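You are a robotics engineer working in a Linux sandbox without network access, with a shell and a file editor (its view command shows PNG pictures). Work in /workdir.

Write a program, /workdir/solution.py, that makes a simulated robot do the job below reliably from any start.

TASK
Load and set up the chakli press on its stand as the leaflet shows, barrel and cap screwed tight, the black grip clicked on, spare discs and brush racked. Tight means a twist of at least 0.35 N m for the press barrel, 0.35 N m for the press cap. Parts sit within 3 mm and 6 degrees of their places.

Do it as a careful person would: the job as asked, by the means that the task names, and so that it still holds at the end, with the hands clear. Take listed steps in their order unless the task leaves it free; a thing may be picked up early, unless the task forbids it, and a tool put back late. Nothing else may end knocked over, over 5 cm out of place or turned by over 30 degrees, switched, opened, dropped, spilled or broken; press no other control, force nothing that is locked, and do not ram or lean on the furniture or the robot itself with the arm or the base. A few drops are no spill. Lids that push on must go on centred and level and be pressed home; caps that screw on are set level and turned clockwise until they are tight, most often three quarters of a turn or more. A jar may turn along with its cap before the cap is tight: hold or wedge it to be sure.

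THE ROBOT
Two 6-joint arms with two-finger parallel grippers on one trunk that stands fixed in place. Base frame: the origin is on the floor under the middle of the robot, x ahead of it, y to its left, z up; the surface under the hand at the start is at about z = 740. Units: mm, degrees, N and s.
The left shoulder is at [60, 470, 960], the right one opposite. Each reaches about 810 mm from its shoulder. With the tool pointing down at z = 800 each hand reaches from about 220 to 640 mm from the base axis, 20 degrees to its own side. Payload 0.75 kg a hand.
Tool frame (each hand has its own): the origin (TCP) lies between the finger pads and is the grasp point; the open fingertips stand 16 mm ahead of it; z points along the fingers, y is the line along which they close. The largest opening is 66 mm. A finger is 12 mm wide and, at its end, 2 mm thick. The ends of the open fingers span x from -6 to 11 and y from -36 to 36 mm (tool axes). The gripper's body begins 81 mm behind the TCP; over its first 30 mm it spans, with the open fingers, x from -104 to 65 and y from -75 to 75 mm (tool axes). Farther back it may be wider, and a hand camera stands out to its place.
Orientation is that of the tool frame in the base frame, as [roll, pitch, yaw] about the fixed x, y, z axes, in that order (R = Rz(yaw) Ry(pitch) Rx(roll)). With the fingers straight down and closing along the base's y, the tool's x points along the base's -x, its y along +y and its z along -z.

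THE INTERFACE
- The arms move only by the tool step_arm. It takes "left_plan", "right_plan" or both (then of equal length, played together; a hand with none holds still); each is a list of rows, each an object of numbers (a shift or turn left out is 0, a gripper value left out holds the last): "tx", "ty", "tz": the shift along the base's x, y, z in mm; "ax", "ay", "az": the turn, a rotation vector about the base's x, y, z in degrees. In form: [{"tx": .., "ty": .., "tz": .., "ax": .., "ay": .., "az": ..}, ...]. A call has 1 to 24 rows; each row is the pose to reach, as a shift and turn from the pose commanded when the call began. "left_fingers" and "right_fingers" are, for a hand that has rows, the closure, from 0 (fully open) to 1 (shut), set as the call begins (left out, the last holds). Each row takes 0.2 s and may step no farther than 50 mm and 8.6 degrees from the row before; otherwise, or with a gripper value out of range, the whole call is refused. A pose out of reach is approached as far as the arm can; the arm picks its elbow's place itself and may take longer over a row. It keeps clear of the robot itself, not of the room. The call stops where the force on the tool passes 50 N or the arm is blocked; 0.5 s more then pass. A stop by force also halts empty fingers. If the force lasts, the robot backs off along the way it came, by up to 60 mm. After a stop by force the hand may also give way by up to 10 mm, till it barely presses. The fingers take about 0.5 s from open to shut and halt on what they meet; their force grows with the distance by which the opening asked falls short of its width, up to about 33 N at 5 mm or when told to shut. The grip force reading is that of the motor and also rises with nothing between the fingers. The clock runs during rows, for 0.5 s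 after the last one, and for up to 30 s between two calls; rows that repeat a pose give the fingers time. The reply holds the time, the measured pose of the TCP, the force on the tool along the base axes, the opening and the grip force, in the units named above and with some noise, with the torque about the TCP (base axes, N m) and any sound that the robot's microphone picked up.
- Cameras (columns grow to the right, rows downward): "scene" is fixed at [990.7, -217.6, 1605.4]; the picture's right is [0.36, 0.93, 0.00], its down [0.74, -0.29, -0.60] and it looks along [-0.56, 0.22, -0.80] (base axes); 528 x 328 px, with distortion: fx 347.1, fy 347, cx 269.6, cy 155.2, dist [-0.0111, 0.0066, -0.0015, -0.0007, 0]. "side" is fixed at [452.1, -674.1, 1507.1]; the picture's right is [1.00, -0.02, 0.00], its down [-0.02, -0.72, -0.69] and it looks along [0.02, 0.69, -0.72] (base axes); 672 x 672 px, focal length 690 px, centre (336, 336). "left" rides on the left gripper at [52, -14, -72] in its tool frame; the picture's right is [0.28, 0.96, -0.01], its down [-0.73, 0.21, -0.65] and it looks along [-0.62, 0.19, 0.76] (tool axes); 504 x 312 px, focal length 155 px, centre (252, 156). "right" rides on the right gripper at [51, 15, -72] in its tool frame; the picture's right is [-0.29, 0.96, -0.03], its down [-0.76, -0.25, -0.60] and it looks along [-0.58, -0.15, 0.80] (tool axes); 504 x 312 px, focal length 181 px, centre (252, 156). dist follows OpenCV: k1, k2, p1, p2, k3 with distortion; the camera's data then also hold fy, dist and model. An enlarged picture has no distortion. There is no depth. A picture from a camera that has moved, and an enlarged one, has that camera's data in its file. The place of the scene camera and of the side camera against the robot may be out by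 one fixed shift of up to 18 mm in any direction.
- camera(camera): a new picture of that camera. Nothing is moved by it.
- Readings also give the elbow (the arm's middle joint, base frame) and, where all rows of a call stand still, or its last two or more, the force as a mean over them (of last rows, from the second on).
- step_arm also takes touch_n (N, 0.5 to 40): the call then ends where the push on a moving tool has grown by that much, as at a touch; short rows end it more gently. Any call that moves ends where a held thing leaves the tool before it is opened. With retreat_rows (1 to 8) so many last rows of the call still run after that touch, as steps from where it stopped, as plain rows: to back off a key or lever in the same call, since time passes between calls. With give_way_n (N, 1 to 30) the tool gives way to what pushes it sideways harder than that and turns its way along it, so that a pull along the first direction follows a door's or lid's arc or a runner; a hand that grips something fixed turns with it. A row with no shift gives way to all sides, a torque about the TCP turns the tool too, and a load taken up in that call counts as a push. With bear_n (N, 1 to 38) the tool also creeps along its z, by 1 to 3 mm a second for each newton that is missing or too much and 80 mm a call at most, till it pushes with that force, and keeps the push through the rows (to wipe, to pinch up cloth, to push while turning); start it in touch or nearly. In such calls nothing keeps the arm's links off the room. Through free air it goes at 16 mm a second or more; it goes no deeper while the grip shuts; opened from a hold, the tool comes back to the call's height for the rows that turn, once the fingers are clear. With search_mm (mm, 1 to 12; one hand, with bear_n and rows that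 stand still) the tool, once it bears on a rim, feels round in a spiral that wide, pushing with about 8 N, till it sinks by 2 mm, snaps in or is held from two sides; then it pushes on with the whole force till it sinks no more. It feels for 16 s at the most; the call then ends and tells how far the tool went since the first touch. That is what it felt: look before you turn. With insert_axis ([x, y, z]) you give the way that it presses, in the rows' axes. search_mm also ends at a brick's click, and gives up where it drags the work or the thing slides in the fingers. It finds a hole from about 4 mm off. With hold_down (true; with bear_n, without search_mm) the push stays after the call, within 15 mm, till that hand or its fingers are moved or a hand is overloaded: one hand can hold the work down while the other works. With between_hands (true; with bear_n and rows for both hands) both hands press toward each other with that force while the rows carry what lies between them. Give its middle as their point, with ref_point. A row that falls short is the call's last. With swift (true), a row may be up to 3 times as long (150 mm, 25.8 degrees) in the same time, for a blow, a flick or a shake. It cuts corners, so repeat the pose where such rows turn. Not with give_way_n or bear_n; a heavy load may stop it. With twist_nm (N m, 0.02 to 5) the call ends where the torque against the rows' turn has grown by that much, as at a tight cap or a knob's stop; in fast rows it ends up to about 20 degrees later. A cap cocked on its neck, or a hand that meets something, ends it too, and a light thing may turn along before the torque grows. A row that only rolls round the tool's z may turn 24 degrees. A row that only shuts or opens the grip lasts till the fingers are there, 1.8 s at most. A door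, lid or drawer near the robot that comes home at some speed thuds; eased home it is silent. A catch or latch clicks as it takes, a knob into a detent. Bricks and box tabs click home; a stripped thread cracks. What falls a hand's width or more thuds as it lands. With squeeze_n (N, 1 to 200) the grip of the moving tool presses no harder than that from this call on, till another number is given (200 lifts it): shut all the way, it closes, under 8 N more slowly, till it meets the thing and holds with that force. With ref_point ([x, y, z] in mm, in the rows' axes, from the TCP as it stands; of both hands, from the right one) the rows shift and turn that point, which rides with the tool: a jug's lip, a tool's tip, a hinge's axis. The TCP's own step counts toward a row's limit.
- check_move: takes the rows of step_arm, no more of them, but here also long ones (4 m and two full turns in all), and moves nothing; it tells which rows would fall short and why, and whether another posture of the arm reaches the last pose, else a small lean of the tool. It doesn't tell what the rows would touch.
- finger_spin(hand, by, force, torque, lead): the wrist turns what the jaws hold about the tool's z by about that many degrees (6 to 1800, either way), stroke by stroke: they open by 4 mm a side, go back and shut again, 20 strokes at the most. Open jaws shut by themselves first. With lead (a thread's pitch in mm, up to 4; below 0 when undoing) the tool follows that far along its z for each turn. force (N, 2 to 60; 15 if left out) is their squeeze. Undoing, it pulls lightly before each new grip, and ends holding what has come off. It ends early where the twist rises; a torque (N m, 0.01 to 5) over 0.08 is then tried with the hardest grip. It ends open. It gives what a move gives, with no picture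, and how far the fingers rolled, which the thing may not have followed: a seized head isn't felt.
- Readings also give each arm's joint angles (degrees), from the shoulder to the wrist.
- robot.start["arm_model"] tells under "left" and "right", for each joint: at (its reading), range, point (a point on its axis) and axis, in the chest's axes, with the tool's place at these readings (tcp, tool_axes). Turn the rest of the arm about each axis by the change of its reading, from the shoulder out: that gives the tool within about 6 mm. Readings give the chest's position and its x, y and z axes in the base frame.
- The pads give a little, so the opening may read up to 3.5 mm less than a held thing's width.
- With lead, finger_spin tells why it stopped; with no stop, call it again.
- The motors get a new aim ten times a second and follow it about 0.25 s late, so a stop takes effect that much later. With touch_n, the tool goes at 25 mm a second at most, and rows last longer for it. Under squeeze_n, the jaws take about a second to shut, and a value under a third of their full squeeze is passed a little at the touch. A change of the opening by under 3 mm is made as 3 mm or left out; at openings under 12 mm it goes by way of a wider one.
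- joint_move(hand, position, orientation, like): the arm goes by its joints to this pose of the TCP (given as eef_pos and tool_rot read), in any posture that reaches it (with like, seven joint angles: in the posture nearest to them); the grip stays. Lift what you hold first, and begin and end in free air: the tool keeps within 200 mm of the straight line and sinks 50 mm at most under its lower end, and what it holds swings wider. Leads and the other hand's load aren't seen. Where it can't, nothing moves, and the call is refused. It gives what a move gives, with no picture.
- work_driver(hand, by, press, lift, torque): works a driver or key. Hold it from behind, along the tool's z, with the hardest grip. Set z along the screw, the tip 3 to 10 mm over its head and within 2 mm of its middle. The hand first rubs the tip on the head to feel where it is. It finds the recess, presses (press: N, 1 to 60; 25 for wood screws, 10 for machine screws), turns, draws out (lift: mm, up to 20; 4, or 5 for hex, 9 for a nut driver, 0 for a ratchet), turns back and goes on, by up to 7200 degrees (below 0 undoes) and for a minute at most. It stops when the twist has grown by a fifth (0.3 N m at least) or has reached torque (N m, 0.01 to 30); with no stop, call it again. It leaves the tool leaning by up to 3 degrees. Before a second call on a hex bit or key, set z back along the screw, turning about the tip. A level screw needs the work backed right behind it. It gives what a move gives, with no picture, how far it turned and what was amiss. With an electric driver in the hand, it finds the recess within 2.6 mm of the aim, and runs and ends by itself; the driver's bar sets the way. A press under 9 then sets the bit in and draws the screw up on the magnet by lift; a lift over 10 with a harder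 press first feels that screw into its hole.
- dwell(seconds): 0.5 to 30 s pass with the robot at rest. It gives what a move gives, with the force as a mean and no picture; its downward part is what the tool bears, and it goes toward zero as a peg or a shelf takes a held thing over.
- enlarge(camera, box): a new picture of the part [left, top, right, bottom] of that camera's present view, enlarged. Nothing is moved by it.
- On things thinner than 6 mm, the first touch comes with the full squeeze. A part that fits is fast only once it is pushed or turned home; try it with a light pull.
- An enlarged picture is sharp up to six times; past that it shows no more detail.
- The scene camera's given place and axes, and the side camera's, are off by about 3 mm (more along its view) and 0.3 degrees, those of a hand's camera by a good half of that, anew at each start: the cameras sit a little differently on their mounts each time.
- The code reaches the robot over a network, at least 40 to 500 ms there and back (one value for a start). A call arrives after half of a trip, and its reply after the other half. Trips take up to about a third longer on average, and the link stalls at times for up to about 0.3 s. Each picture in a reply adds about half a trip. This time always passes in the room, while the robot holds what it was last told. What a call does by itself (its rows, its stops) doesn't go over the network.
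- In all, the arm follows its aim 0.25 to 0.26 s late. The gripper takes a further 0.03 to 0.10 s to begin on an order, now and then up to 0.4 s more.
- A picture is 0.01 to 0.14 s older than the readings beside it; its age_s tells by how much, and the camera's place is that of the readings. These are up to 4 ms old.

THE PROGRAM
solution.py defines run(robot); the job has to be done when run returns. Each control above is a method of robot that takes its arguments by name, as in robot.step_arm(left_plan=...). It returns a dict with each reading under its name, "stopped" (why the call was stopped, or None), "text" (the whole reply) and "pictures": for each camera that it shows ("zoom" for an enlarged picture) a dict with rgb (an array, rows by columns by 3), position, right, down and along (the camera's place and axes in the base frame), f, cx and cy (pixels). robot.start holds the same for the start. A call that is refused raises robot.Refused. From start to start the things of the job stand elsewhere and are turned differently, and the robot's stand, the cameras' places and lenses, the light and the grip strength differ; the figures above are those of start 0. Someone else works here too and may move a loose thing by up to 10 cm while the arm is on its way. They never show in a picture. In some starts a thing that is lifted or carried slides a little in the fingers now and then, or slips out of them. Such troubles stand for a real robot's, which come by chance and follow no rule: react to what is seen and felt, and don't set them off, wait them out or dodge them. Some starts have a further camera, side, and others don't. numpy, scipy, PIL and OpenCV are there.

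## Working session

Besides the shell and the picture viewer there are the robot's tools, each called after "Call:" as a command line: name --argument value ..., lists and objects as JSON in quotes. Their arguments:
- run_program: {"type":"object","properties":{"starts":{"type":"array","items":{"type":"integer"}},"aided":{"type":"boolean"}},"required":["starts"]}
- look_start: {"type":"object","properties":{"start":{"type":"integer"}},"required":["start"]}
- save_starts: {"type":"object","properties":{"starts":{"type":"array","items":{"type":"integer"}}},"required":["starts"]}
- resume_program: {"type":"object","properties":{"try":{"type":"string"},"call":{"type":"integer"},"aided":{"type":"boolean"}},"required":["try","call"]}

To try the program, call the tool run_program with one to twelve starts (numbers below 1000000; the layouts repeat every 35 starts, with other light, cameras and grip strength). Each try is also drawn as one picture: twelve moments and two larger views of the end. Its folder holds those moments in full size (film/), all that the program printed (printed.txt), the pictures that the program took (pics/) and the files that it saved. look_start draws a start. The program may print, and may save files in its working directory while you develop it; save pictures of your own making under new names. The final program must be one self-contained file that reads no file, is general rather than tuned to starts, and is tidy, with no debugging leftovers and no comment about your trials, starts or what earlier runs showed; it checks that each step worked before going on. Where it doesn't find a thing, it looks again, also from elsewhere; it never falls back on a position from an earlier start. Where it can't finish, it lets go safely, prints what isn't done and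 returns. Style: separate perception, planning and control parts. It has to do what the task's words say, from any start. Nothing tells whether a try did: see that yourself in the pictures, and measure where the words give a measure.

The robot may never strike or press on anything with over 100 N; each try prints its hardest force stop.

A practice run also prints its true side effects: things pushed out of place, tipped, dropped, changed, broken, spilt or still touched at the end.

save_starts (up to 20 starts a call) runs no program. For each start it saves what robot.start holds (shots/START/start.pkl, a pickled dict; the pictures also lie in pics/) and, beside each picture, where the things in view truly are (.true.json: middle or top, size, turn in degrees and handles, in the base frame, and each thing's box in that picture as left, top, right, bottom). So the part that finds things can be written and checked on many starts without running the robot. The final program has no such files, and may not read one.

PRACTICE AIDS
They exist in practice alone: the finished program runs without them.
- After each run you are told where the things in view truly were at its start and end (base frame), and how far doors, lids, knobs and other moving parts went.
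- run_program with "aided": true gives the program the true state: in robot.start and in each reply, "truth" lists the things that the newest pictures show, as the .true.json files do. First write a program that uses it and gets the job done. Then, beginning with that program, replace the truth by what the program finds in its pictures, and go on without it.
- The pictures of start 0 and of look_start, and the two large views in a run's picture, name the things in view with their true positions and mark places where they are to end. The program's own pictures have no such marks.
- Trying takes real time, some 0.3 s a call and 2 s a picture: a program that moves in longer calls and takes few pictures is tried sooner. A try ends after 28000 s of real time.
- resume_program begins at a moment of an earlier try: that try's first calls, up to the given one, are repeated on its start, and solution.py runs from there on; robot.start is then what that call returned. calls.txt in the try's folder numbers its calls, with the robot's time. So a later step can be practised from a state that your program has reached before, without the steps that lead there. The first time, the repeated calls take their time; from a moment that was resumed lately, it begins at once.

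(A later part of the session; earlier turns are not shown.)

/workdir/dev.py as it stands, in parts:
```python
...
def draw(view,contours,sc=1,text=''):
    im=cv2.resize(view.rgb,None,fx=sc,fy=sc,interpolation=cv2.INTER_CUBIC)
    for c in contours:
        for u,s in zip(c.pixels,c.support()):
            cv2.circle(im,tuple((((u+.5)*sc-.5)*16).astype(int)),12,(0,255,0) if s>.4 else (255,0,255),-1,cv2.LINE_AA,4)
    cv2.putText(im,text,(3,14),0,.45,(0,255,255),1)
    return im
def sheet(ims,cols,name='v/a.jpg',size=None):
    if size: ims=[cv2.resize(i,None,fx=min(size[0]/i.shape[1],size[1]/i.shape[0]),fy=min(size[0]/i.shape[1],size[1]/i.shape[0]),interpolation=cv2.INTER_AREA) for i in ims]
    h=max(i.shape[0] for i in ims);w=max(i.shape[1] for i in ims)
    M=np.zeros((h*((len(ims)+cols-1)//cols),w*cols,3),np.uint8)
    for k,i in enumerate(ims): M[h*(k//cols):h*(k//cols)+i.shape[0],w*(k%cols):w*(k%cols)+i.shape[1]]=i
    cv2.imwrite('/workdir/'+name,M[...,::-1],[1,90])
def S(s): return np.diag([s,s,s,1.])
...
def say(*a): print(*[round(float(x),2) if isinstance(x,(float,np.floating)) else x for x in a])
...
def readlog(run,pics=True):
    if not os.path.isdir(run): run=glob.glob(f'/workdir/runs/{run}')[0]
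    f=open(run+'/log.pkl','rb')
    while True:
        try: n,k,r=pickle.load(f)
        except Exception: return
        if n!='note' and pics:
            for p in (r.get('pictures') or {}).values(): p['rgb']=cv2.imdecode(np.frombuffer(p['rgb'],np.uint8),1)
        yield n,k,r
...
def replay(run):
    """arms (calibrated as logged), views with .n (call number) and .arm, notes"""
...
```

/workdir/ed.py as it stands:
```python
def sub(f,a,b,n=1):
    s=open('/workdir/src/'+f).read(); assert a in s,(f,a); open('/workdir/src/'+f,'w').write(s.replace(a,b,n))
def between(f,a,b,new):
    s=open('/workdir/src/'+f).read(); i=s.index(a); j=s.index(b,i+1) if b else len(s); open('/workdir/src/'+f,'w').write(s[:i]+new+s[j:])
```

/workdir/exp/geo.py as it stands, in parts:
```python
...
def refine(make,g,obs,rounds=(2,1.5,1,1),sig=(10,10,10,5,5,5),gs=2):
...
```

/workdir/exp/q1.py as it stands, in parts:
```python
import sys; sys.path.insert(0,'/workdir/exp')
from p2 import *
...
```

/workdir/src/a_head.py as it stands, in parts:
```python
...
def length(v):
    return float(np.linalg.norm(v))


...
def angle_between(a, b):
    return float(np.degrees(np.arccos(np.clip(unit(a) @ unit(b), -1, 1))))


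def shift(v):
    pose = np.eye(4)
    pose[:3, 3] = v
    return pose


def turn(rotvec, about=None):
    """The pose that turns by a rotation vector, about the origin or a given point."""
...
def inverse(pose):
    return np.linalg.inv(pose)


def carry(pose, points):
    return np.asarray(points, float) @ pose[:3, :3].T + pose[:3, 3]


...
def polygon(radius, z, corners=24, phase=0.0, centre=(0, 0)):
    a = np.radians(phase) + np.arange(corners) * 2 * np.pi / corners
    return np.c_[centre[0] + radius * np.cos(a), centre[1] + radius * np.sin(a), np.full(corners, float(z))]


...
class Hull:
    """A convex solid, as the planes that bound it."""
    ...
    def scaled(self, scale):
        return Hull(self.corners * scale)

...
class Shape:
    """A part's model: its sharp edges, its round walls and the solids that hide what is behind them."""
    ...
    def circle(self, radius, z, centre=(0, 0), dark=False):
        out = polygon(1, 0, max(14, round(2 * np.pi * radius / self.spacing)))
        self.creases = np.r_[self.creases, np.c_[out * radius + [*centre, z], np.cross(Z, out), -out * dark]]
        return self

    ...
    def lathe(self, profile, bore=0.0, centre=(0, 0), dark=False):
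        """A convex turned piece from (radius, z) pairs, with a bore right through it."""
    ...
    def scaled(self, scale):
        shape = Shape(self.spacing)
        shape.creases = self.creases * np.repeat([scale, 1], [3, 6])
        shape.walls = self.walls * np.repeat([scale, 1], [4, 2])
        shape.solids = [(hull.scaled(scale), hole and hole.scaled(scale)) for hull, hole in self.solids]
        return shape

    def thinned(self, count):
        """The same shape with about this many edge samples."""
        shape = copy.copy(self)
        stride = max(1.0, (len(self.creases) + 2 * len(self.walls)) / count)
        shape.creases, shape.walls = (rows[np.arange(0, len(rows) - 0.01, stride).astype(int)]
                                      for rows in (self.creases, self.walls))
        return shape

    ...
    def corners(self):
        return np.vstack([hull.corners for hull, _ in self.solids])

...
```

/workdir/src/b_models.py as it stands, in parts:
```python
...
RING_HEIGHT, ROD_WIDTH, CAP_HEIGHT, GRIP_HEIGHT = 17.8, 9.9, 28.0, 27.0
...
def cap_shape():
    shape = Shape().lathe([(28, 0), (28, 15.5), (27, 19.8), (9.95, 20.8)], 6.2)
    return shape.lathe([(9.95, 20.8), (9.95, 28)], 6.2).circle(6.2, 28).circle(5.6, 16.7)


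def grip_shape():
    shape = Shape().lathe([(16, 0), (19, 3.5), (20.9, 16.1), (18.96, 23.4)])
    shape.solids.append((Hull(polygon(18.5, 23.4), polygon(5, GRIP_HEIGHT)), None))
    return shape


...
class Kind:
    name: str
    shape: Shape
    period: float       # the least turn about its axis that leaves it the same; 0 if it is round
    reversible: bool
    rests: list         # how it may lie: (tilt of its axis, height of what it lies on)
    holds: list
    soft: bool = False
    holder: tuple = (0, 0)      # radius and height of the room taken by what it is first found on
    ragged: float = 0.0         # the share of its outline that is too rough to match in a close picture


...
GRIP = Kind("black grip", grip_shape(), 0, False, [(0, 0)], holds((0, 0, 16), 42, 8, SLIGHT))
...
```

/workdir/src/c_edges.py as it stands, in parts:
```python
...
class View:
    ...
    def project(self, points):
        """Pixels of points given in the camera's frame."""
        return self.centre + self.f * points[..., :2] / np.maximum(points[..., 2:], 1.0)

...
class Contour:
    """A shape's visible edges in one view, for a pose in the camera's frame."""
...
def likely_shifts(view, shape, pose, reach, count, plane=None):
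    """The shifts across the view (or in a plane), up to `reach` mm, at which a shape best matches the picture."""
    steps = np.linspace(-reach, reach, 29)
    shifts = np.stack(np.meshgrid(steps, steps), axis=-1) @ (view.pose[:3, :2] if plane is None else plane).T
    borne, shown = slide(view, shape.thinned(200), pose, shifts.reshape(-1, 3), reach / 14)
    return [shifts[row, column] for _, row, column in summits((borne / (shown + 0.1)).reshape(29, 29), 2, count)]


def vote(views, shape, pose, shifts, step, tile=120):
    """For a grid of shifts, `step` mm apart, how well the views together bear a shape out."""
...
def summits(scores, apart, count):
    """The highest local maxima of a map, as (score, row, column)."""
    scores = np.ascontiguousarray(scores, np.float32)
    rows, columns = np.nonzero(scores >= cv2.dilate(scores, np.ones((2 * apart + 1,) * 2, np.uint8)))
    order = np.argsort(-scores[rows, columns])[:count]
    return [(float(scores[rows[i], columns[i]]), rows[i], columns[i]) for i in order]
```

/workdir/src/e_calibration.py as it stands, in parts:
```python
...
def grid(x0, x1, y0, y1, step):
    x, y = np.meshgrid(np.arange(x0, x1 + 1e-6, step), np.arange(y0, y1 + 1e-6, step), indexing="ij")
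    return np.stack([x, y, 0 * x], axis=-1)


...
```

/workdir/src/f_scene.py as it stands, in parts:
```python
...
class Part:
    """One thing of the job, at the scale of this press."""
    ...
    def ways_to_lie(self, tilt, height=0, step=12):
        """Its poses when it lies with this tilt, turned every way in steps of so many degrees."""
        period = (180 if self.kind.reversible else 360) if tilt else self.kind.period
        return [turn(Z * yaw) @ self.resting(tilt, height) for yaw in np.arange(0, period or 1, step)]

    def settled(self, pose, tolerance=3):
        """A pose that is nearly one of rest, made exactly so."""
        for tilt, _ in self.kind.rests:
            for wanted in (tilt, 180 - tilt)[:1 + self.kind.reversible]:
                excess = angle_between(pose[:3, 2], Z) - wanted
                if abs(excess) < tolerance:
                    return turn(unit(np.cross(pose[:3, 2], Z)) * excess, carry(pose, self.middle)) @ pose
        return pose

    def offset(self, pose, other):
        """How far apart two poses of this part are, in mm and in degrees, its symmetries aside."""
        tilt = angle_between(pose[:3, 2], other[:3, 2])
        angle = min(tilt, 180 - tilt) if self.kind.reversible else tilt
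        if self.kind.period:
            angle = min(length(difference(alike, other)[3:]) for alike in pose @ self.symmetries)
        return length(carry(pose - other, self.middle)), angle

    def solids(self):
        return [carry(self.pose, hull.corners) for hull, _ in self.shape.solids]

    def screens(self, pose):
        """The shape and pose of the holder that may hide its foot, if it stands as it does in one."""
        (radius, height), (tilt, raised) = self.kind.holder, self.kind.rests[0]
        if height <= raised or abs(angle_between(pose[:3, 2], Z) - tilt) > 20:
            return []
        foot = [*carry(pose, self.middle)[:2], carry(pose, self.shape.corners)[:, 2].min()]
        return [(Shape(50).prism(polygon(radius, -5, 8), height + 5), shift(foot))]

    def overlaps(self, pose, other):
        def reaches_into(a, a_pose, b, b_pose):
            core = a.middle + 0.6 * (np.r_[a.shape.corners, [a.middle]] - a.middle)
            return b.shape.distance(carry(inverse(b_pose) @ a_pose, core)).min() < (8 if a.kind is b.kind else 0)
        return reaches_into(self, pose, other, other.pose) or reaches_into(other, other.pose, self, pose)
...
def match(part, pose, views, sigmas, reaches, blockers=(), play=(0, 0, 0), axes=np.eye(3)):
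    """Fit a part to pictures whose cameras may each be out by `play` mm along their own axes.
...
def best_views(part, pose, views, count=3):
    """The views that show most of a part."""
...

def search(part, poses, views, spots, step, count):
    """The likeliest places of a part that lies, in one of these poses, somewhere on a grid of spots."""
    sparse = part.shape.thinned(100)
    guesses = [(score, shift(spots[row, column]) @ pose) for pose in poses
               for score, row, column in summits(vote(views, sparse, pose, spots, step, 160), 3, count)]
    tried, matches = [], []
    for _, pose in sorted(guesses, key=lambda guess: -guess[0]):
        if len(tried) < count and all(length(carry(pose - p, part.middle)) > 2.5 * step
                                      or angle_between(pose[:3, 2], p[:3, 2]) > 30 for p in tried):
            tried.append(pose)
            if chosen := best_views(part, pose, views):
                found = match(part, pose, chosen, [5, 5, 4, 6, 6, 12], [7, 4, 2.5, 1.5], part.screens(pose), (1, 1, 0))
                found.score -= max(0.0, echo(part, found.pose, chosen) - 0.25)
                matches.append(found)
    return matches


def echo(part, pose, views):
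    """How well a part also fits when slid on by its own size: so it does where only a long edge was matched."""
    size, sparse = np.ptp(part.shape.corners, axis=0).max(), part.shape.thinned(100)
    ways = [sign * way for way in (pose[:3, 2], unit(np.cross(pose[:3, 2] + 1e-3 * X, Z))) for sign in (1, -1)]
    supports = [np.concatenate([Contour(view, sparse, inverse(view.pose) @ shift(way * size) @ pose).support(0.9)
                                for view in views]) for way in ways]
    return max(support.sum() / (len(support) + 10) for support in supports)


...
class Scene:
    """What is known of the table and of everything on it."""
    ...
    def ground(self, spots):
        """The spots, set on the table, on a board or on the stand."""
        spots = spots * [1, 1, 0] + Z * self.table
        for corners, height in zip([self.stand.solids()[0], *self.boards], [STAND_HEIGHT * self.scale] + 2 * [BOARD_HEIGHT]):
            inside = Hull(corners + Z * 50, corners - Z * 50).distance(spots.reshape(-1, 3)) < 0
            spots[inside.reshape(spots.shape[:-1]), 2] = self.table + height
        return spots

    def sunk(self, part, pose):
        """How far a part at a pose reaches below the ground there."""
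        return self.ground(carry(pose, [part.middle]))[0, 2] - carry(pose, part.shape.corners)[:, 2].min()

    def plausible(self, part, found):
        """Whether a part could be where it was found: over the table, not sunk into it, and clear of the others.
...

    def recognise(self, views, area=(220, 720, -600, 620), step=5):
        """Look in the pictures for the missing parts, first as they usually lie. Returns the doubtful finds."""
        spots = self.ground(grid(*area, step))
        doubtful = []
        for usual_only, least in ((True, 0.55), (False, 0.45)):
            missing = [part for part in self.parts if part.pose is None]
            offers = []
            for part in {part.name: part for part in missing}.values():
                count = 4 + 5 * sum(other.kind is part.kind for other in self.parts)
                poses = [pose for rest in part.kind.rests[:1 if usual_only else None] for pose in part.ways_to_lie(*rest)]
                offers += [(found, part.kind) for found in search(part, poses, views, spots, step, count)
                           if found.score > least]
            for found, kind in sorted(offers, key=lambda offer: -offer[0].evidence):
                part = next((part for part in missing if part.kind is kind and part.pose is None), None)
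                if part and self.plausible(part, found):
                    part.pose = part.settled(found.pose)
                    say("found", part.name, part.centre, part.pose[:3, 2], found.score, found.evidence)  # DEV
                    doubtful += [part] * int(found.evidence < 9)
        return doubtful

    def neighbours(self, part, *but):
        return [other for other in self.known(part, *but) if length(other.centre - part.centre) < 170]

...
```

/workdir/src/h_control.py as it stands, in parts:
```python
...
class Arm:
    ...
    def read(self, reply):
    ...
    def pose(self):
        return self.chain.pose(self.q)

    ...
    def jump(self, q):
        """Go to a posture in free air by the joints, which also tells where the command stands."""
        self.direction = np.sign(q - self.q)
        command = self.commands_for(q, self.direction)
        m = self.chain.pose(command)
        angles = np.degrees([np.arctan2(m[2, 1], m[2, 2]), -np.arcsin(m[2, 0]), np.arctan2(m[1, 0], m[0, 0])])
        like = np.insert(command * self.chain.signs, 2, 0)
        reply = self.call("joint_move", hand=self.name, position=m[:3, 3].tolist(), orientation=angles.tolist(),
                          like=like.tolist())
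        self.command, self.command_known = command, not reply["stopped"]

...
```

View /workdir/v/a.jpg

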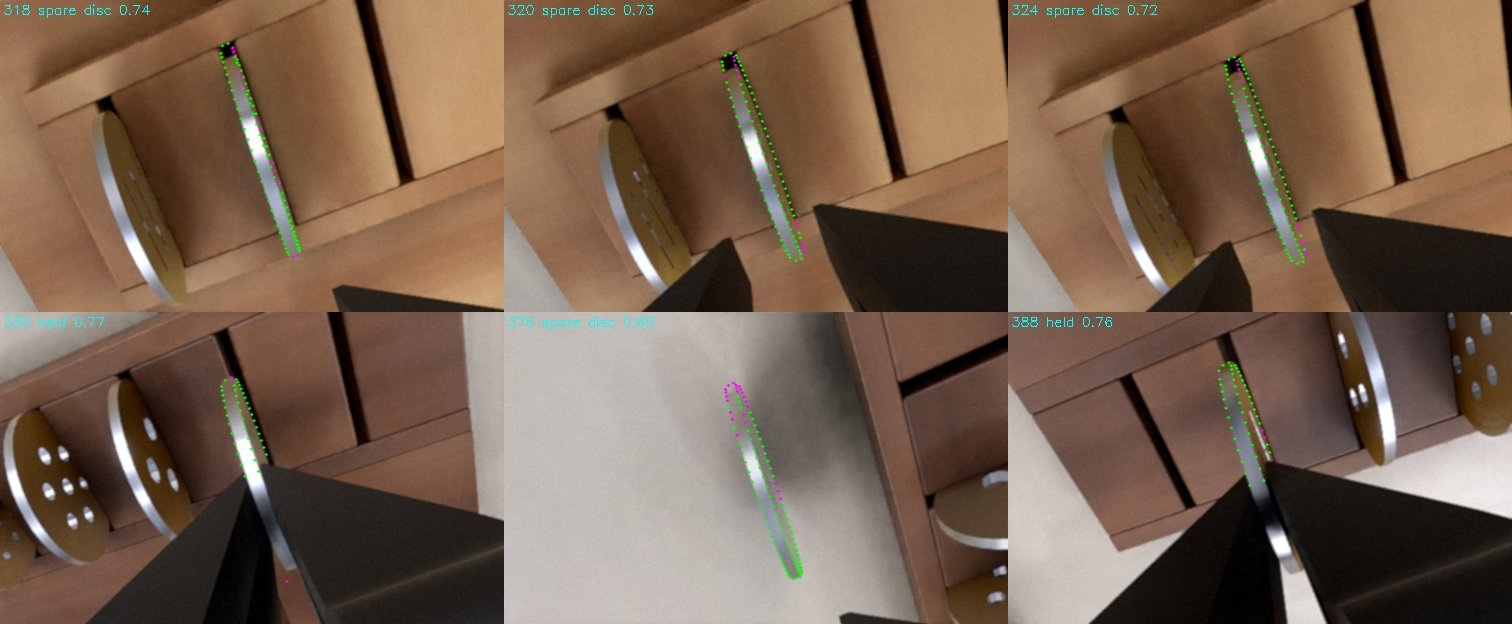

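```bash
cd /workdir; sed -n '/^def replay/,$p' dev.py; cat > rb.py <<'E'
"""rb.py RUN thing [RUN thing ...] : the last two best raw pictures of a thing, cropped"""
import sys; from dev import *
ims=[]
for run,name in zip(sys.argv[1::2],sys.argv[2::2]):
    i=-1;got=[];c=None
    for n,k,r in readlog(run,False):
        if n=='note': continue
        i+=1
        if n!='enlarge': continue
        for t in r.get('truth') or []:
            if name in t['name']:
                if c is None or np.abs(np.array(t['centre'])-c).max()>2: got=[]
                c=np.array(t['centre']); p=r['pictures']['zoom']; d=c-p['position']; z=d@p['along']
                got.append((i,np.array([p['cx']+p['f']*(d@p['right'])/z,p['cy']+p['f']*(d@p['down'])/z]),75*p['f']/z,p))
    for i,m,h,p in sorted(got,key=lambda g:np.abs((g[1]-[252,156])/[252,156]).max())[:2]:
        im=cv2.imdecode(np.frombuffer(p['rgb'],np.uint8),1)
        im=cv2.warpAffine(im,np.array([[1,0,h-m[0]],[0,1,h-m[1]]])*110/h,(220,220),flags=cv2.INTER_CUBIC); cv2.putText(im,f'{run[9:]} {i}',(3,14),0,.45,(0,255,255),1); ims.append(im)
sheet(ims,min(6,len(ims)))
E
python rb.py 036_start12 "press ring" 036_start23 "press ring" 036_start2 plunger 036_start22 plunger 036_start33 palm
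```

```text
def replay(run):
    """arms (calibrated as logged), views with .n (call number) and .arm, notes"""
    V=[];N={};i=-1
    for n,k,r in readlog(run):
        if n=='note': N.setdefault(k,[]).append((i,*r)); continue
        i+=1
        if n=='start': rb=Stub(); rb.start=r; A={h:Arm(rb,h) for h in('left','right')}; N['start']=r
        if 'left_eef_pos' in r: last=r
        if n=='enlarge' and k['camera'] in A:
            a=A[k['camera']]; a.read(last); v=View(r['pictures']['zoom']); v.arm=a; v.joints=a.measured; v.gap=a.gap; v.n=i; v.truth=r.get('truth'); V.append(v)
    for h,a in A.items(): a.offsets,a.mount=N['cal'][0][3][h]
    return A,[seat(v) for v in V],N
```

View /workdir/v/a.jpg

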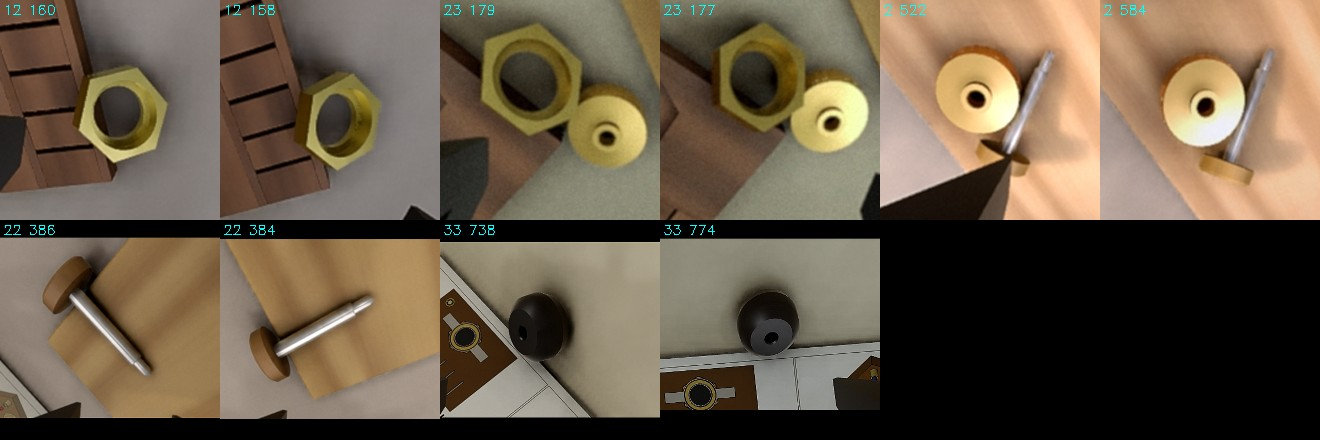

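```bash
cd /workdir; sed -n '/^def vote/,/^def fit_in_view/p' src/c_edges.py; grep -n "^def \|^class \|    def " src/c_edges.py
```

```text
def vote(views, shape, pose, shifts, step, tile=120):
    """For a grid of shifts, `step` mm apart, how well the views together bear a shape out."""
    borne, shown = np.zeros((2, *shifts.shape[:2]))
    middle = carry(pose, shape.corners.mean(axis=0))
    size = np.ptp(shape.corners, axis=0).max() / 3
    rows, columns = np.indices(shifts.shape[:2]) // int(tile / step)
    tiles = rows * 100 + columns
    for view in views:
        centres = carry(inverse(view.pose), shifts + middle)
        near = view.contains(view.project(centres), -size * view.f / np.maximum(centres[..., 2:], 50))
        near &= centres[..., 2] > 50
        for number in np.unique(tiles[near]):
            chosen = near & (tiles == number)
            more_borne, more_shown = slide(view, shape, pose, shifts[chosen], step)
            borne[chosen] += more_borne
            shown[chosen] += more_shown
    return borne / (shown + 0.4)


def summits(scores, apart, count):
    """The highest local maxima of a map, as (score, row, column)."""
    scores = np.ascontiguousarray(scores, np.float32)
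    rows, columns = np.nonzero(scores >= cv2.dilate(scores, np.ones((2 * apart + 1,) * 2, np.uint8)))
    order = np.argsort(-scores[rows, columns])[:count]
    return [(float(scores[rows[i], columns[i]]), rows[i], columns[i]) for i in order]
5:class View:
8:    def __init__(self, picture):
18:    def project(self, points):
22:    def contains(self, pixels, margin=2):
26:    def edges(self):
29:    def blocked(self):
38:    def clear(self, points, blockers=()):
48:def edge_map(rgb, blur=0.8):
60:def edge_belief(power):
66:class Contour:
69:    def __init__(self, view, shape, pose, blockers=()):
85:    def __len__(self):
88:    def power(self, spots):
96:    def profile(self, reach):
101:    def candidates(self, reach, count=4):
111:    def support(self, tolerance=0.3):
121:class Sight:
128:    def contour(self, unknowns):
133:class Fit:
140:    def score(self):
144:def fit_edges(sights, sigmas, reaches, start=None):
175:def edge_equations(sight, x, free, sigmas, reach):
195:def orientation_bin(normals):
199:def orientation_maps(view, cell):
216:def slide(view, shape, pose, shifts, step):
236:def likely_shifts(view, shape, pose, reach, count, plane=None):
244:def vote(views, shape, pose, shifts, step, tile=120):
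263:def summits(scores, apart, count):
```

```bash
cd /workdir
cat > exp/h4.py <<'E'
import sys,time; sys.path.insert(0,'/workdir')
from dev import *
import dev
run,name,tn,a,b=sys.argv[1:6]
A,V,N=replay(run)
_,stand,scale,_=N['cal'][0]; _,boards,edge,poses=N['scene'][0]
sc=Scene(stand,scale); sc.boards,sc.edge=boards,edge
for p,P in zip(sc.parts,poses): p.pose=P
part=[p for p in sc.parts if p.name==name][0]; part.pose=None
views=[v for v in V if int(a)<=v.n<=int(b)]; print([v.n for v in views])
t=[t for v in views for t in v.truth if tn in t['name']][0]; c=np.array(t['centre']); print(c)
spots=sc.ground(grid(c[0]-160,c[0]+160,c[1]-160,c[1]+160,5))
poses=[pose for rest in part.kind.rests for pose in part.ways_to_lie(*rest)]
t0=time.time(); F=search(part,poses,views,spots,5,9); print(len(poses),time.time()-t0)
t0=time.time(); [vote(views,part.shape.thinned(100),p,spots,5,160) for p in poses]; print('vote',(time.time()-t0)/len(poses))
for f in F: print(carry(f.pose,part.middle)-c,f.pose[:3,2],round(f.score,2),round(f.evidence,1),sc.plausible(part,f))
E
python exp/h4.py 036_start2 plunger plunger 515 530; sed -n '195,243p' src/c_edges.py
```

```text
[522, 524, 526, 528, 530]
[443. 240. 774.]
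31 1.0286405086517334
vote 0.0228525823162448
[ 4.8  -2.24 -1.34] [-0.64  0.73 -0.23] 0.55 5.6 False
[-3.    0.51  0.  ] [ 0.77 -0.61 -0.2 ] 0.2 -7.3 True
[ -79.92 -157.97   -7.2 ] [ 0.98  0.12 -0.13] 0.28 -3.8 True
[ -60.25 -160.55  -12.51] [-0.98 -0.02 -0.22] 0.17 -8.6 True
[-19.61 -19.24  32.53] [ 0.05 -0.06  1.  ] 0.18 -8.1 False
[-44.39  -8.04   0.05] [-0.72 -0.69 -0.1 ] 0.21 -6.6 False
[-134.95   67.49    1.48] [-0.99  0.08 -0.07] 0.41 0.2 False
[-63.76 147.57 -14.  ] [ 0.97  0.16 -0.18] 0.25 -2.7 True
[ -58.97 -155.38   -8.19] [ 0.97  0.05 -0.22] 0.24 -5.6 True
def orientation_bin(normals):
    return np.round(np.arctan2(normals[..., 1], normals[..., 0]) * ORIENTATIONS / np.pi).astype(int) % ORIENTATIONS


def orientation_maps(view, cell):
    """For each edge direction, the belief in such an edge near each cell of pixels; -1 where nothing is seen."""
    if cell not in view.maps:
        real, imaginary = (cv2.GaussianBlur(view.edges[..., i], (0, 0), 0.8) for i in (0, 1))
        size = np.hypot(real, imaginary) + 1e-6
        belief = edge_belief(size) * np.minimum(1, 2 * size / cv2.dilate(size, np.ones((5, 5), np.uint8)))
        real, imaginary = real / size, imaginary / size
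        thin = np.s_[cell // 2::cell, cell // 2::cell]
        maps = []
        for a in np.arange(ORIENTATIONS, dtype=np.float32) * np.float32(2 * np.pi / ORIENTATIONS):
            match = belief * np.maximum(3 * (real * np.cos(a) + imaginary * np.sin(a)) - 2, 0)
            maps.append(cv2.GaussianBlur(cv2.dilate(match, np.ones((cell + 1,) * 2, np.uint8))[thin], (0, 0), 0.6))
        maps = np.where(view.blocked()[thin], np.float32(-1), maps)
        view.maps[cell] = np.pad(maps, ((0, 0), (1, 1), (1, 1)), constant_values=-1)
    return view.maps[cell]


def slide(view, shape, pose, shifts, step):
    """Slide a shape by each shift: which share of its edges the picture bears out, and which share it shows."""
    middle = shifts.mean(axis=0)
    seen_as = inverse(view.pose) @ shift(middle) @ pose
    rows = shape.outline(inverse(seen_as)[:3, 3])
    points = carry(seen_as, rows[:, :3])
    along = view.project(points + 0.1 * rows[:, 3:6] @ seen_as[:3, :3].T) - view.project(points)
    cell = int(np.clip(round(step * view.f / max(seen_as[2, 3], 30)), 2, 16))
    maps = orientation_maps(view, cell)
    moves = ((shifts - middle) @ view.pose[:3, :3]).astype(np.float32)
    x, y, z = points.T.astype(np.float32)[:, :, None] + moves.T[:, None]
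    zoom = np.float32(view.f / cell) / np.maximum(z, 1)
    index = orientation_bin(along[:, ::-1] * [1, -1])[:, None].astype(np.int32)
    for coordinate, centre, size in ((y, view.centre[1], maps.shape[1]), (x, view.centre[0], maps.shape[2])):
        at = coordinate * zoom + np.float32((centre + 0.5) / cell + 1)
        index = index * size + at.clip(0, size - 1).astype(np.int32)
    beliefs = maps.take(index)
    return np.maximum(beliefs, 0).mean(axis=0), (beliefs >= 0).mean(axis=0)


def likely_shifts(view, shape, pose, reach, count, plane=None):
    """The shifts across the view (or in a plane), up to `reach` mm, at which a shape best matches the picture."""
    steps = np.linspace(-reach, reach, 29)
    shifts = np.stack(np.meshgrid(steps, steps), axis=-1) @ (view.pose[:3, :2] if plane is None else plane).T
    borne, shown = slide(view, shape.thinned(200), pose, shifts.reshape(-1, 3), reach / 14)
    return [shifts[row, column] for _, row, column in summits((borne / (shown + 0.1)).reshape(29, 29), 2, count)]
```

```bash
cd /workdir; cat > e.py <<'E'
from ed import *
sub('f_scene.py','''    def settled(self, pose, tolerance=3):''','''    def ways_to_fall(self):
        """Its poses in every attitude, its middle at the origin."""
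        return [turn(Z * yaw) @ turn(Y * tilt) @ turn(Z * spin) @ shift(-self.middle)
                for tilt in range(0, 91 if self.kind.reversible else 181, 15)
                for yaw in np.linspace(0, 360, int(28 * np.sin(np.radians(tilt))) + 1, endpoint=False)
                for spin in range(0, self.kind.period or 1, 15)]

    def settled(self, pose, tolerance=3):''')
sub('f_scene.py','''            core = a.middle + 0.6 * (np.r_[a.shape.corners, [a.middle]] - a.middle)
''','''            core = np.vstack([a.middle] + [0.6 * hull.corners + 0.4 * hull.corners.mean(axis=0) for hull, _ in a.shape.solids])
''')
between('f_scene.py','def search(part','def echo','''def touching(part, pose, spots, step):
    """A grid of spots on the ground, each raised so that a part in this pose there just touches the ground."""
    points = carry(pose, part.shape.thinned(100).creases[:, :3])
    ground, (rows, columns) = np.pad(spots[..., 2], 20, mode="edge"), spots.shape[:2]
    cells = (0.85 * points[:, :2] / step).round().astype(int) + 20
    heights = [ground[i:i + rows, j:j + columns] - z for (i, j), z in zip(cells, points[:, 2])]
    return np.dstack([spots[..., :2], np.max(heights, axis=0)])


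def search(part, options, views, step, count):
    """The likeliest places of a part. The options are poses, each with the grid of spots where it may lie so."""
    sparse = part.shape.thinned(100)
    guesses = [(score, shift(spots[row, column]) @ pose) for pose, spots in options
               for score, row, column in summits(vote(views, sparse, pose, spots, step, 160), 3, count)]
    tried, matches = [], []
    for _, pose in sorted(guesses, key=lambda guess: -guess[0]):
        if len(tried) < count and all(length(carry(pose - p, part.middle)) > 2.5 * step
                                      or part.offset(pose, p)[1] > 25 for p in tried):
            tried.append(pose)
            if chosen := best_views(part, pose, views):
                found = match(part, pose, chosen, [5, 5, 4, 6, 6, 12], [7, 4, 2.5, 1.5], part.screens(pose), (1, 1, 0))
                found.score -= max(0.0, echo(part, found.pose, chosen) - 0.25)
                matches.append(found)
    return matches


''')
sub('f_scene.py','''        return self.ground(carry(pose, [part.middle]))[0, 2] - carry(pose, part.shape.corners)[:, 2].min()
''','''        corners = carry(pose, part.shape.corners)
        return (self.ground(0.8 * corners + 0.2 * carry(pose, part.middle)) - corners)[:, 2].max()
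''')
between('f_scene.py','    def recognise(self','    def neighbours','''    def recognise(self, views, area=(220, 720, -600, 620), anyhow=False, step=5):
        """Look in the pictures for the missing parts, as they usually lie or anyhow. Returns the doubtful finds."""
        def options(part, rests):
            if anyhow:
                return ((pose, touching(part, pose, spots, step)) for pose in part.ways_to_fall())
            return [(pose, spots) for rest in part.kind.rests[:rests] for pose in part.ways_to_lie(*rest)]

        spots = self.ground(grid(*area, step))
        doubtful = []
        for rests, least in ((1, 0.55), (None, 0.45))[anyhow:]:
            missing = [part for part in self.parts if part.pose is None]
            offers = []
            for part in {part.name: part for part in missing}.values():
                count = 4 + 5 * sum(other.kind is part.kind for other in self.parts) + 30 * anyhow
                offers += [(found, part.kind) for found in search(part, options(part, rests), views, step, count)
                           if found.score > least]
            for found, kind in sorted(offers, key=lambda offer: -offer[0].evidence):
                part = next((part for part in missing if part.kind is kind and part.pose is None), None)
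                if part and self.plausible(part, found):
                    part.pose = part.settled(found.pose)
                    say("found", part.name, part.centre, part.pose[:3, 2], found.score, found.evidence)  # DEV
                    doubtful += [part] * int(found.evidence < 9)
        return doubtful

''')
sub('b_models.py','''    shape.solids.append((Hull(polygon(18.5, 23.4), polygon(5, GRIP_HEIGHT)), None))
    return shape''','''    shape.solids.append((Hull(polygon(18.5, 23.4), polygon(5, GRIP_HEIGHT)), None))
    return shape.circle(3.7, 0)''')
sub('b_models.py','.circle(6.2, 28).circle(5.6, 16.7)','.circle(6.2, 28).circle(5.6, 16.7).circle(24.1, 0)')
sub('b_models.py','    period: float  ','    period: int    ')
E
python e.py; cat > exp/h4.py <<'E'
import sys,time; sys.path.insert(0,'/workdir')
from dev import *
import dev
run,name,tn,a,b,R=sys.argv[1:7]; R=int(R)
A,V,N=replay(run)
_,stand,scale,_=N['cal'][0]; _,boards,edge,poses=N['scene'][0]
sc=Scene(stand,scale); sc.boards,sc.edge=boards,edge
for p,P in zip(sc.parts,poses): p.pose=P
T=[t for v in V if v.n<=int(b) for t in v.truth if 'stand' in t['name']]
sc.stand.pose=shift(np.array(T[-1]['centre'])-T[0]['centre'])@turn(Z*(T[-1]['yaw']-T[0]['yaw']),stand[:3,3])@stand
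part=[p for p in sc.parts if p.name==name][0]; part.pose=None
views=[v for v in V if int(a)<=v.n<=int(b)]
t=[t for v in views for t in v.truth if tn in t['name']][0]; c=np.array(t['centre']); print(run,name,[v.n for v in views],c,t['tilt'])
spots=sc.ground(grid(c[0]-R,c[0]+R,c[1]-R,c[1]+R,5))
t0=time.time(); F=search(part,((p,touching(part,p,spots,5)) for p in part.ways_to_fall()),views,5,39); print(time.time()-t0)
for i,f in sorted(enumerate(F),key=lambda f:-f[1].evidence)[:5]: print(i,carry(f.pose,part.middle)-c,round(angle_between(f.pose[:3,2],Z)),round(f.score,2),round(f.evidence,1),sc.plausible(part,f),round(sc.sunk(part,f.pose),1))
E
python exp/h4.py 036_start2 plunger plunger 523 530 160;python exp/h4.py 036_start12 ring "press ring" 156 165 160; python exp/h4.py 036_start23 ring "press ring" 175 184 160; python exp/h4.py 036_start22 plunger plunger 375 382 160; python exp/h4.py 036_start33 "black grip" palm 735 738 30;  python exp/h4.py 036_start33 "black grip" palm 740 772 160
```

```text
036_start2 plunger [524, 526, 528, 530] [443. 240. 774.] 102
4.363446950912476
2 [ 4.87 -2.42 -1.15] 103 0.58 6.4 True 0.0
0 [-117.45   16.34   26.92] 147 0.6 2.3 False -2.6
4 [-122.97   -9.81   27.99] 173 0.53 2.2 True 2.0
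1 [-105.47   23.94   21.21] 136 0.56 1.7 False -1.7
3 [-105.01   -6.7    25.95] 154 0.48 1.2 True 0.6
036_start12 ring [158, 160, 162, 164] [444.  68. 766.] 32
15.445207595825195
1 [0.98 1.09 0.73] 31 0.74 16.2 True -0.6
0 [0.97 1.08 1.03] 149 0.62 9.0 True -1.0
14 [0.76 0.65 2.83] 153 0.49 3.7 True -6.4
8 [ 1.13  0.56 -1.53] 163 0.48 3.1 False 13.5
4 [-1.5   0.97  3.25] 164 0.47 2.6 True -1.9
036_start23 ring [177, 179, 181, 183] [452.  17. 770.] 33
14.986029148101807
10 [ 5.61 -2.06  0.45] 33 0.71 14.4 True -0.4
3 [ 5.64 -2.07  0.62] 33 0.71 14.4 True -0.6
21 [ 5.6  -2.04  0.78] 33 0.71 14.4 True -0.7
1 [ 5.6  -2.04  0.73] 33 0.71 14.4 True -0.6
4 [ 5.54 -1.92  1.23] 148 0.57 6.7 True -1.2
036_start22 plunger [376, 378, 380, 382] [568. 138. 752.] 92
5.12371301651001
0 [-4.52  2.73 -0.14] 94 0.55 5.5 True 11.7
1 [-12.37   3.86   8.98] 100 0.4 -0.2 False -1.2
26 [116.82  -0.76  19.39] 150 0.28 -2.0 True 0.7
25 [-125.86   35.21   37.9 ] 160 0.29 -2.3 False -3.2
28 [108.69   1.79  -6.01] 98 0.28 -2.4 True 3.3
036_start33 black grip [736, 738] [ 649. -103.  752.] 180
1.1629116535186768
1 [-5.86  6.78  1.15] 65 0.41 0.2 True 6.1
8 [ 1.46  1.69 -5.11] 179 0.41 0.2 True 4.4
0 [-6.12  6.38 -0.09] 42 0.4 -0.0 True 6.6
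9 [-2.02  4.63 -3.04] 29 0.39 -0.2 True 8.3
12 [-2.38  4.09 -3.58] 27 0.38 -0.4 True 8.7
036_start33 black grip [740, 742, 744, 746, 748, 750, 752, 754, 758, 760, 762, 764, 766, 768, 770, 772] [ 649. -103.  752.] 180
7.554989814758301
2 [ 0.4   5.82 -3.86] 37 0.69 6.7 True 10.0
9 [-0.23  5.15 -3.85] 29 0.68 6.5 True 9.1
5 [ 0.05  5.8  -3.76] 32 0.67 6.3 True 9.4
0 [-1.41  5.13 -2.38] 27 0.67 6.1 True 7.4
7 [-0.6   5.24 -1.7 ] 35 0.66 5.9 True 7.6
```

```bash
cd /workdir; cat > exp/h5.py <<'E'
import sys,time; sys.path.insert(0,'/workdir')
from dev import *
A,V,N=replay('036_start33'); scale=N['cal'][0][2]
part=Part(GRIP,scale); views=[v for v in V if v.n in (736,738,774,776)]
pose=shift([650.4,-101.5,747])@turn(X*180)@shift(-part.middle)
f=match(part,pose,views,[3,3,3,0,0,0],[4,2.5,1.5,1],play=(1,1,1)); print(f.score,carry(f.pose,part.middle),N['cal'][0][1][2,3]-26*scale)
ims=[]
def crop(v,P):
    v.rgb=(255*(v.rgb/255.)**.55).astype(np.uint8)
    u=v.project(carry(inverse(v.pose)@P,part.middle)); im=draw(v,[Contour(v,part.shape,inverse(v.pose)@P)],2); h=27*v.f/carry(inverse(v.pose)@P,part.middle)[2]*2
    return cv2.warpAffine(im,np.array([[1,0,h-2*u[0]],[0,1,h-2*u[1]]])*150/h,(300,300))
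ims=[crop(v,f.pose) for v in views]
sheet(ims,4)
E
python exp/h5.py; cat exp/geo.py
```

```text
0.3187882014991054 [ 649.42 -100.03  747.25] 737.5976214823305
import sys; sys.path.insert(0,'/workdir')
from dev import *
from scipy.spatial import cKDTree
def refine(make,g,obs,rounds=(2,1.5,1,1),sig=(10,10,10,5,5,5),gs=2):
    g=np.array(g,float); gi=g.copy(); gs=np.ones(len(g))*gs
    for reach in rounds:
        sh=make(g); pert=[make(g+0.02*e) for e in np.eye(len(g))]
        H=np.diag(gs**-2.); b=H@(gi-g); sc=[]
        for o in obs:
            v,P=o[:2]
            B=inverse(v.pose); sight=Sight(v,sh,lambda x:B@nudged(P,x))
            f=fit_edges([sight],sig,[reach,reach]); o[1]=P=nudged(P,f.unknowns); sc.append(f.score)
            c=sight.contour(np.zeros(6))
            e=edge_equations(sight,np.zeros(6),np.arange(6),np.array(sig,float),reach)
            if not e: continue
            J,off,bel,wide,nar=e
            G=[]
            for p in pert:
                q=p.outline(inverse(B@P)[:3,3])[:,:3]; d,i=cKDTree(q).query(c.points)
                G.append(((v.project(carry(B@P,q[i]))-c.pixels)*c.normals).sum(1)/.02*(d<.2))
            J=np.c_[np.array(G).T,J]; s=max(1,reach*c.px_per_mm/3)
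            w=bel*np.exp(-.5*(off/s)**2); w/=(w.sum(1,keepdims=True)+.25)*s*s
            A=J.T@(J*w.sum(1)[:,None]); r=J.T@(w*off).sum(1); n=len(g)
            A[n:,n:]+=np.diag(np.array(sig,float)**-2)
            K=A[:n,n:]@np.linalg.inv(A[n:,n:]); H+=A[:n,:n]-K@A[n:,:n]; b+=r[:n]-K@r[n:]
        g+=np.linalg.solve(H,b)
    print(g,np.mean(sc).round(3))
    return g
```

View /workdir/v/a.jpg

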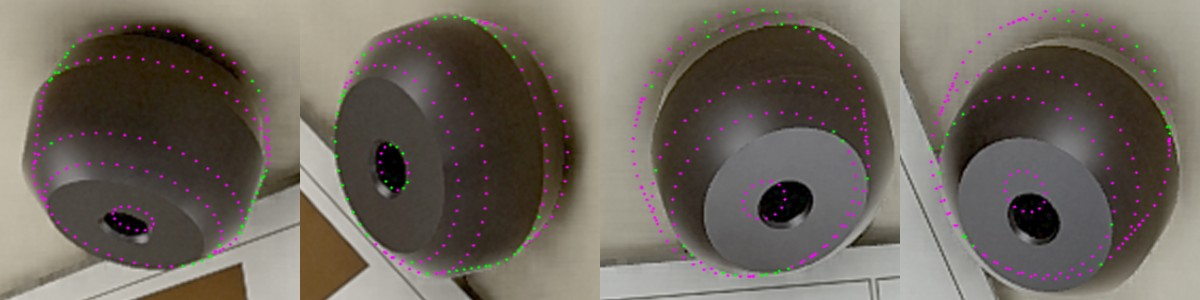

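```bash
cd /workdir; cat > exp/h6.py <<'E'
import sys,time,re; sys.path.insert(0,'/workdir'); sys.path.insert(0,'/workdir/exp')
from geo import *
def make(g):
    s=Shape(1.5).lathe([(g[0],0),(g[1],g[2]),(g[3],g[4]),(g[5],g[6])])
    s.creases=s.creases[np.abs(s.creases[:,2]-g[2])>1e-6]
    s.solids.append((Hull(polygon(g[5]-.5,g[6]),polygon(5,27)),None))
    return s.circle(g[7],0)
g=[13.5,18.6,4.5,20.9,16.1,18.96,23.4,4.7]
obs=[]
def unscale(v,P,s):
    v=copy.copy(v); v.pose=v.pose.copy(); v.pose[:3,3]/=s; P=P.copy(); P[:3,3]/=s; v.blockers=[(b.scaled(1/s),S(1/s)@p@S(s),m) for b,p,m in v.blockers]; return [v,P]
for run in ['036_start33','035_start29','035_start31','035_start39','035_start71']:
    A,V,N=replay(run); scale=N['cal'][0][2]; part=Part(GRIP,scale); part.shape=make(g).scaled(scale)
    if run[:3]=='036': ns=(736,738,774,776); pose=shift([649.4,-100,747.5])@turn(X*180)@shift(-part.middle)
    else:
        ns=[int(m) for m in re.findall(r'\[(\d+) .*see black grip',open(f'runs/{run}/log.txt').read().split('STEP black grip')[1])][:2]; pose=N['scene'][0][3][13]
    for v in V:
        if v.n in ns:
            f=max((match(part,shift(s)@pose,[v],[3,3,3,1,1,0],[4,2.5,1.5,1]) for s in likely_shifts(v,part.shape,pose,8,3)),key=lambda f:f.score); print(run,v.n,round(f.score,2)); obs.append(unscale(v,f.pose,scale))
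g=refine(make,g,obs,rounds=(1.5,1,1,.7),sig=(3,3,3,.5,.5,1),gs=[2,2,2,.1,2,2,2,1])
ims=[]
for v,P in obs[:6]:
    v.rgb=(255*(v.rgb/255.)**.55).astype(np.uint8); m=carry(inverse(v.pose)@P,Z*13.5)
    u=v.project(m); im=draw(v,[Contour(v,make(g),inverse(v.pose)@P)],2); h=27*v.f/m[2]*2
    ims.append(cv2.warpAffine(im,np.array([[1,0,h-2*u[0]],[0,1,h-2*u[1]]])*110/h,(220,220)))
sheet(ims,6)
E
python exp/h6.py
```

```text
036_start33 736 0.56
036_start33 738 0.63
036_start33 774 0.68
036_start33 776 0.69
035_start29 719 0.9
035_start29 721 0.88
035_start31 714 0.91
035_start31 716 0.93
035_start39 732 0.93
035_start39 734 0.92
035_start71 748 0.92
035_start71 750 0.9
[13.83 19.3   6.2  20.85 16.01 18.94 23.18  4.59] 0.85
```

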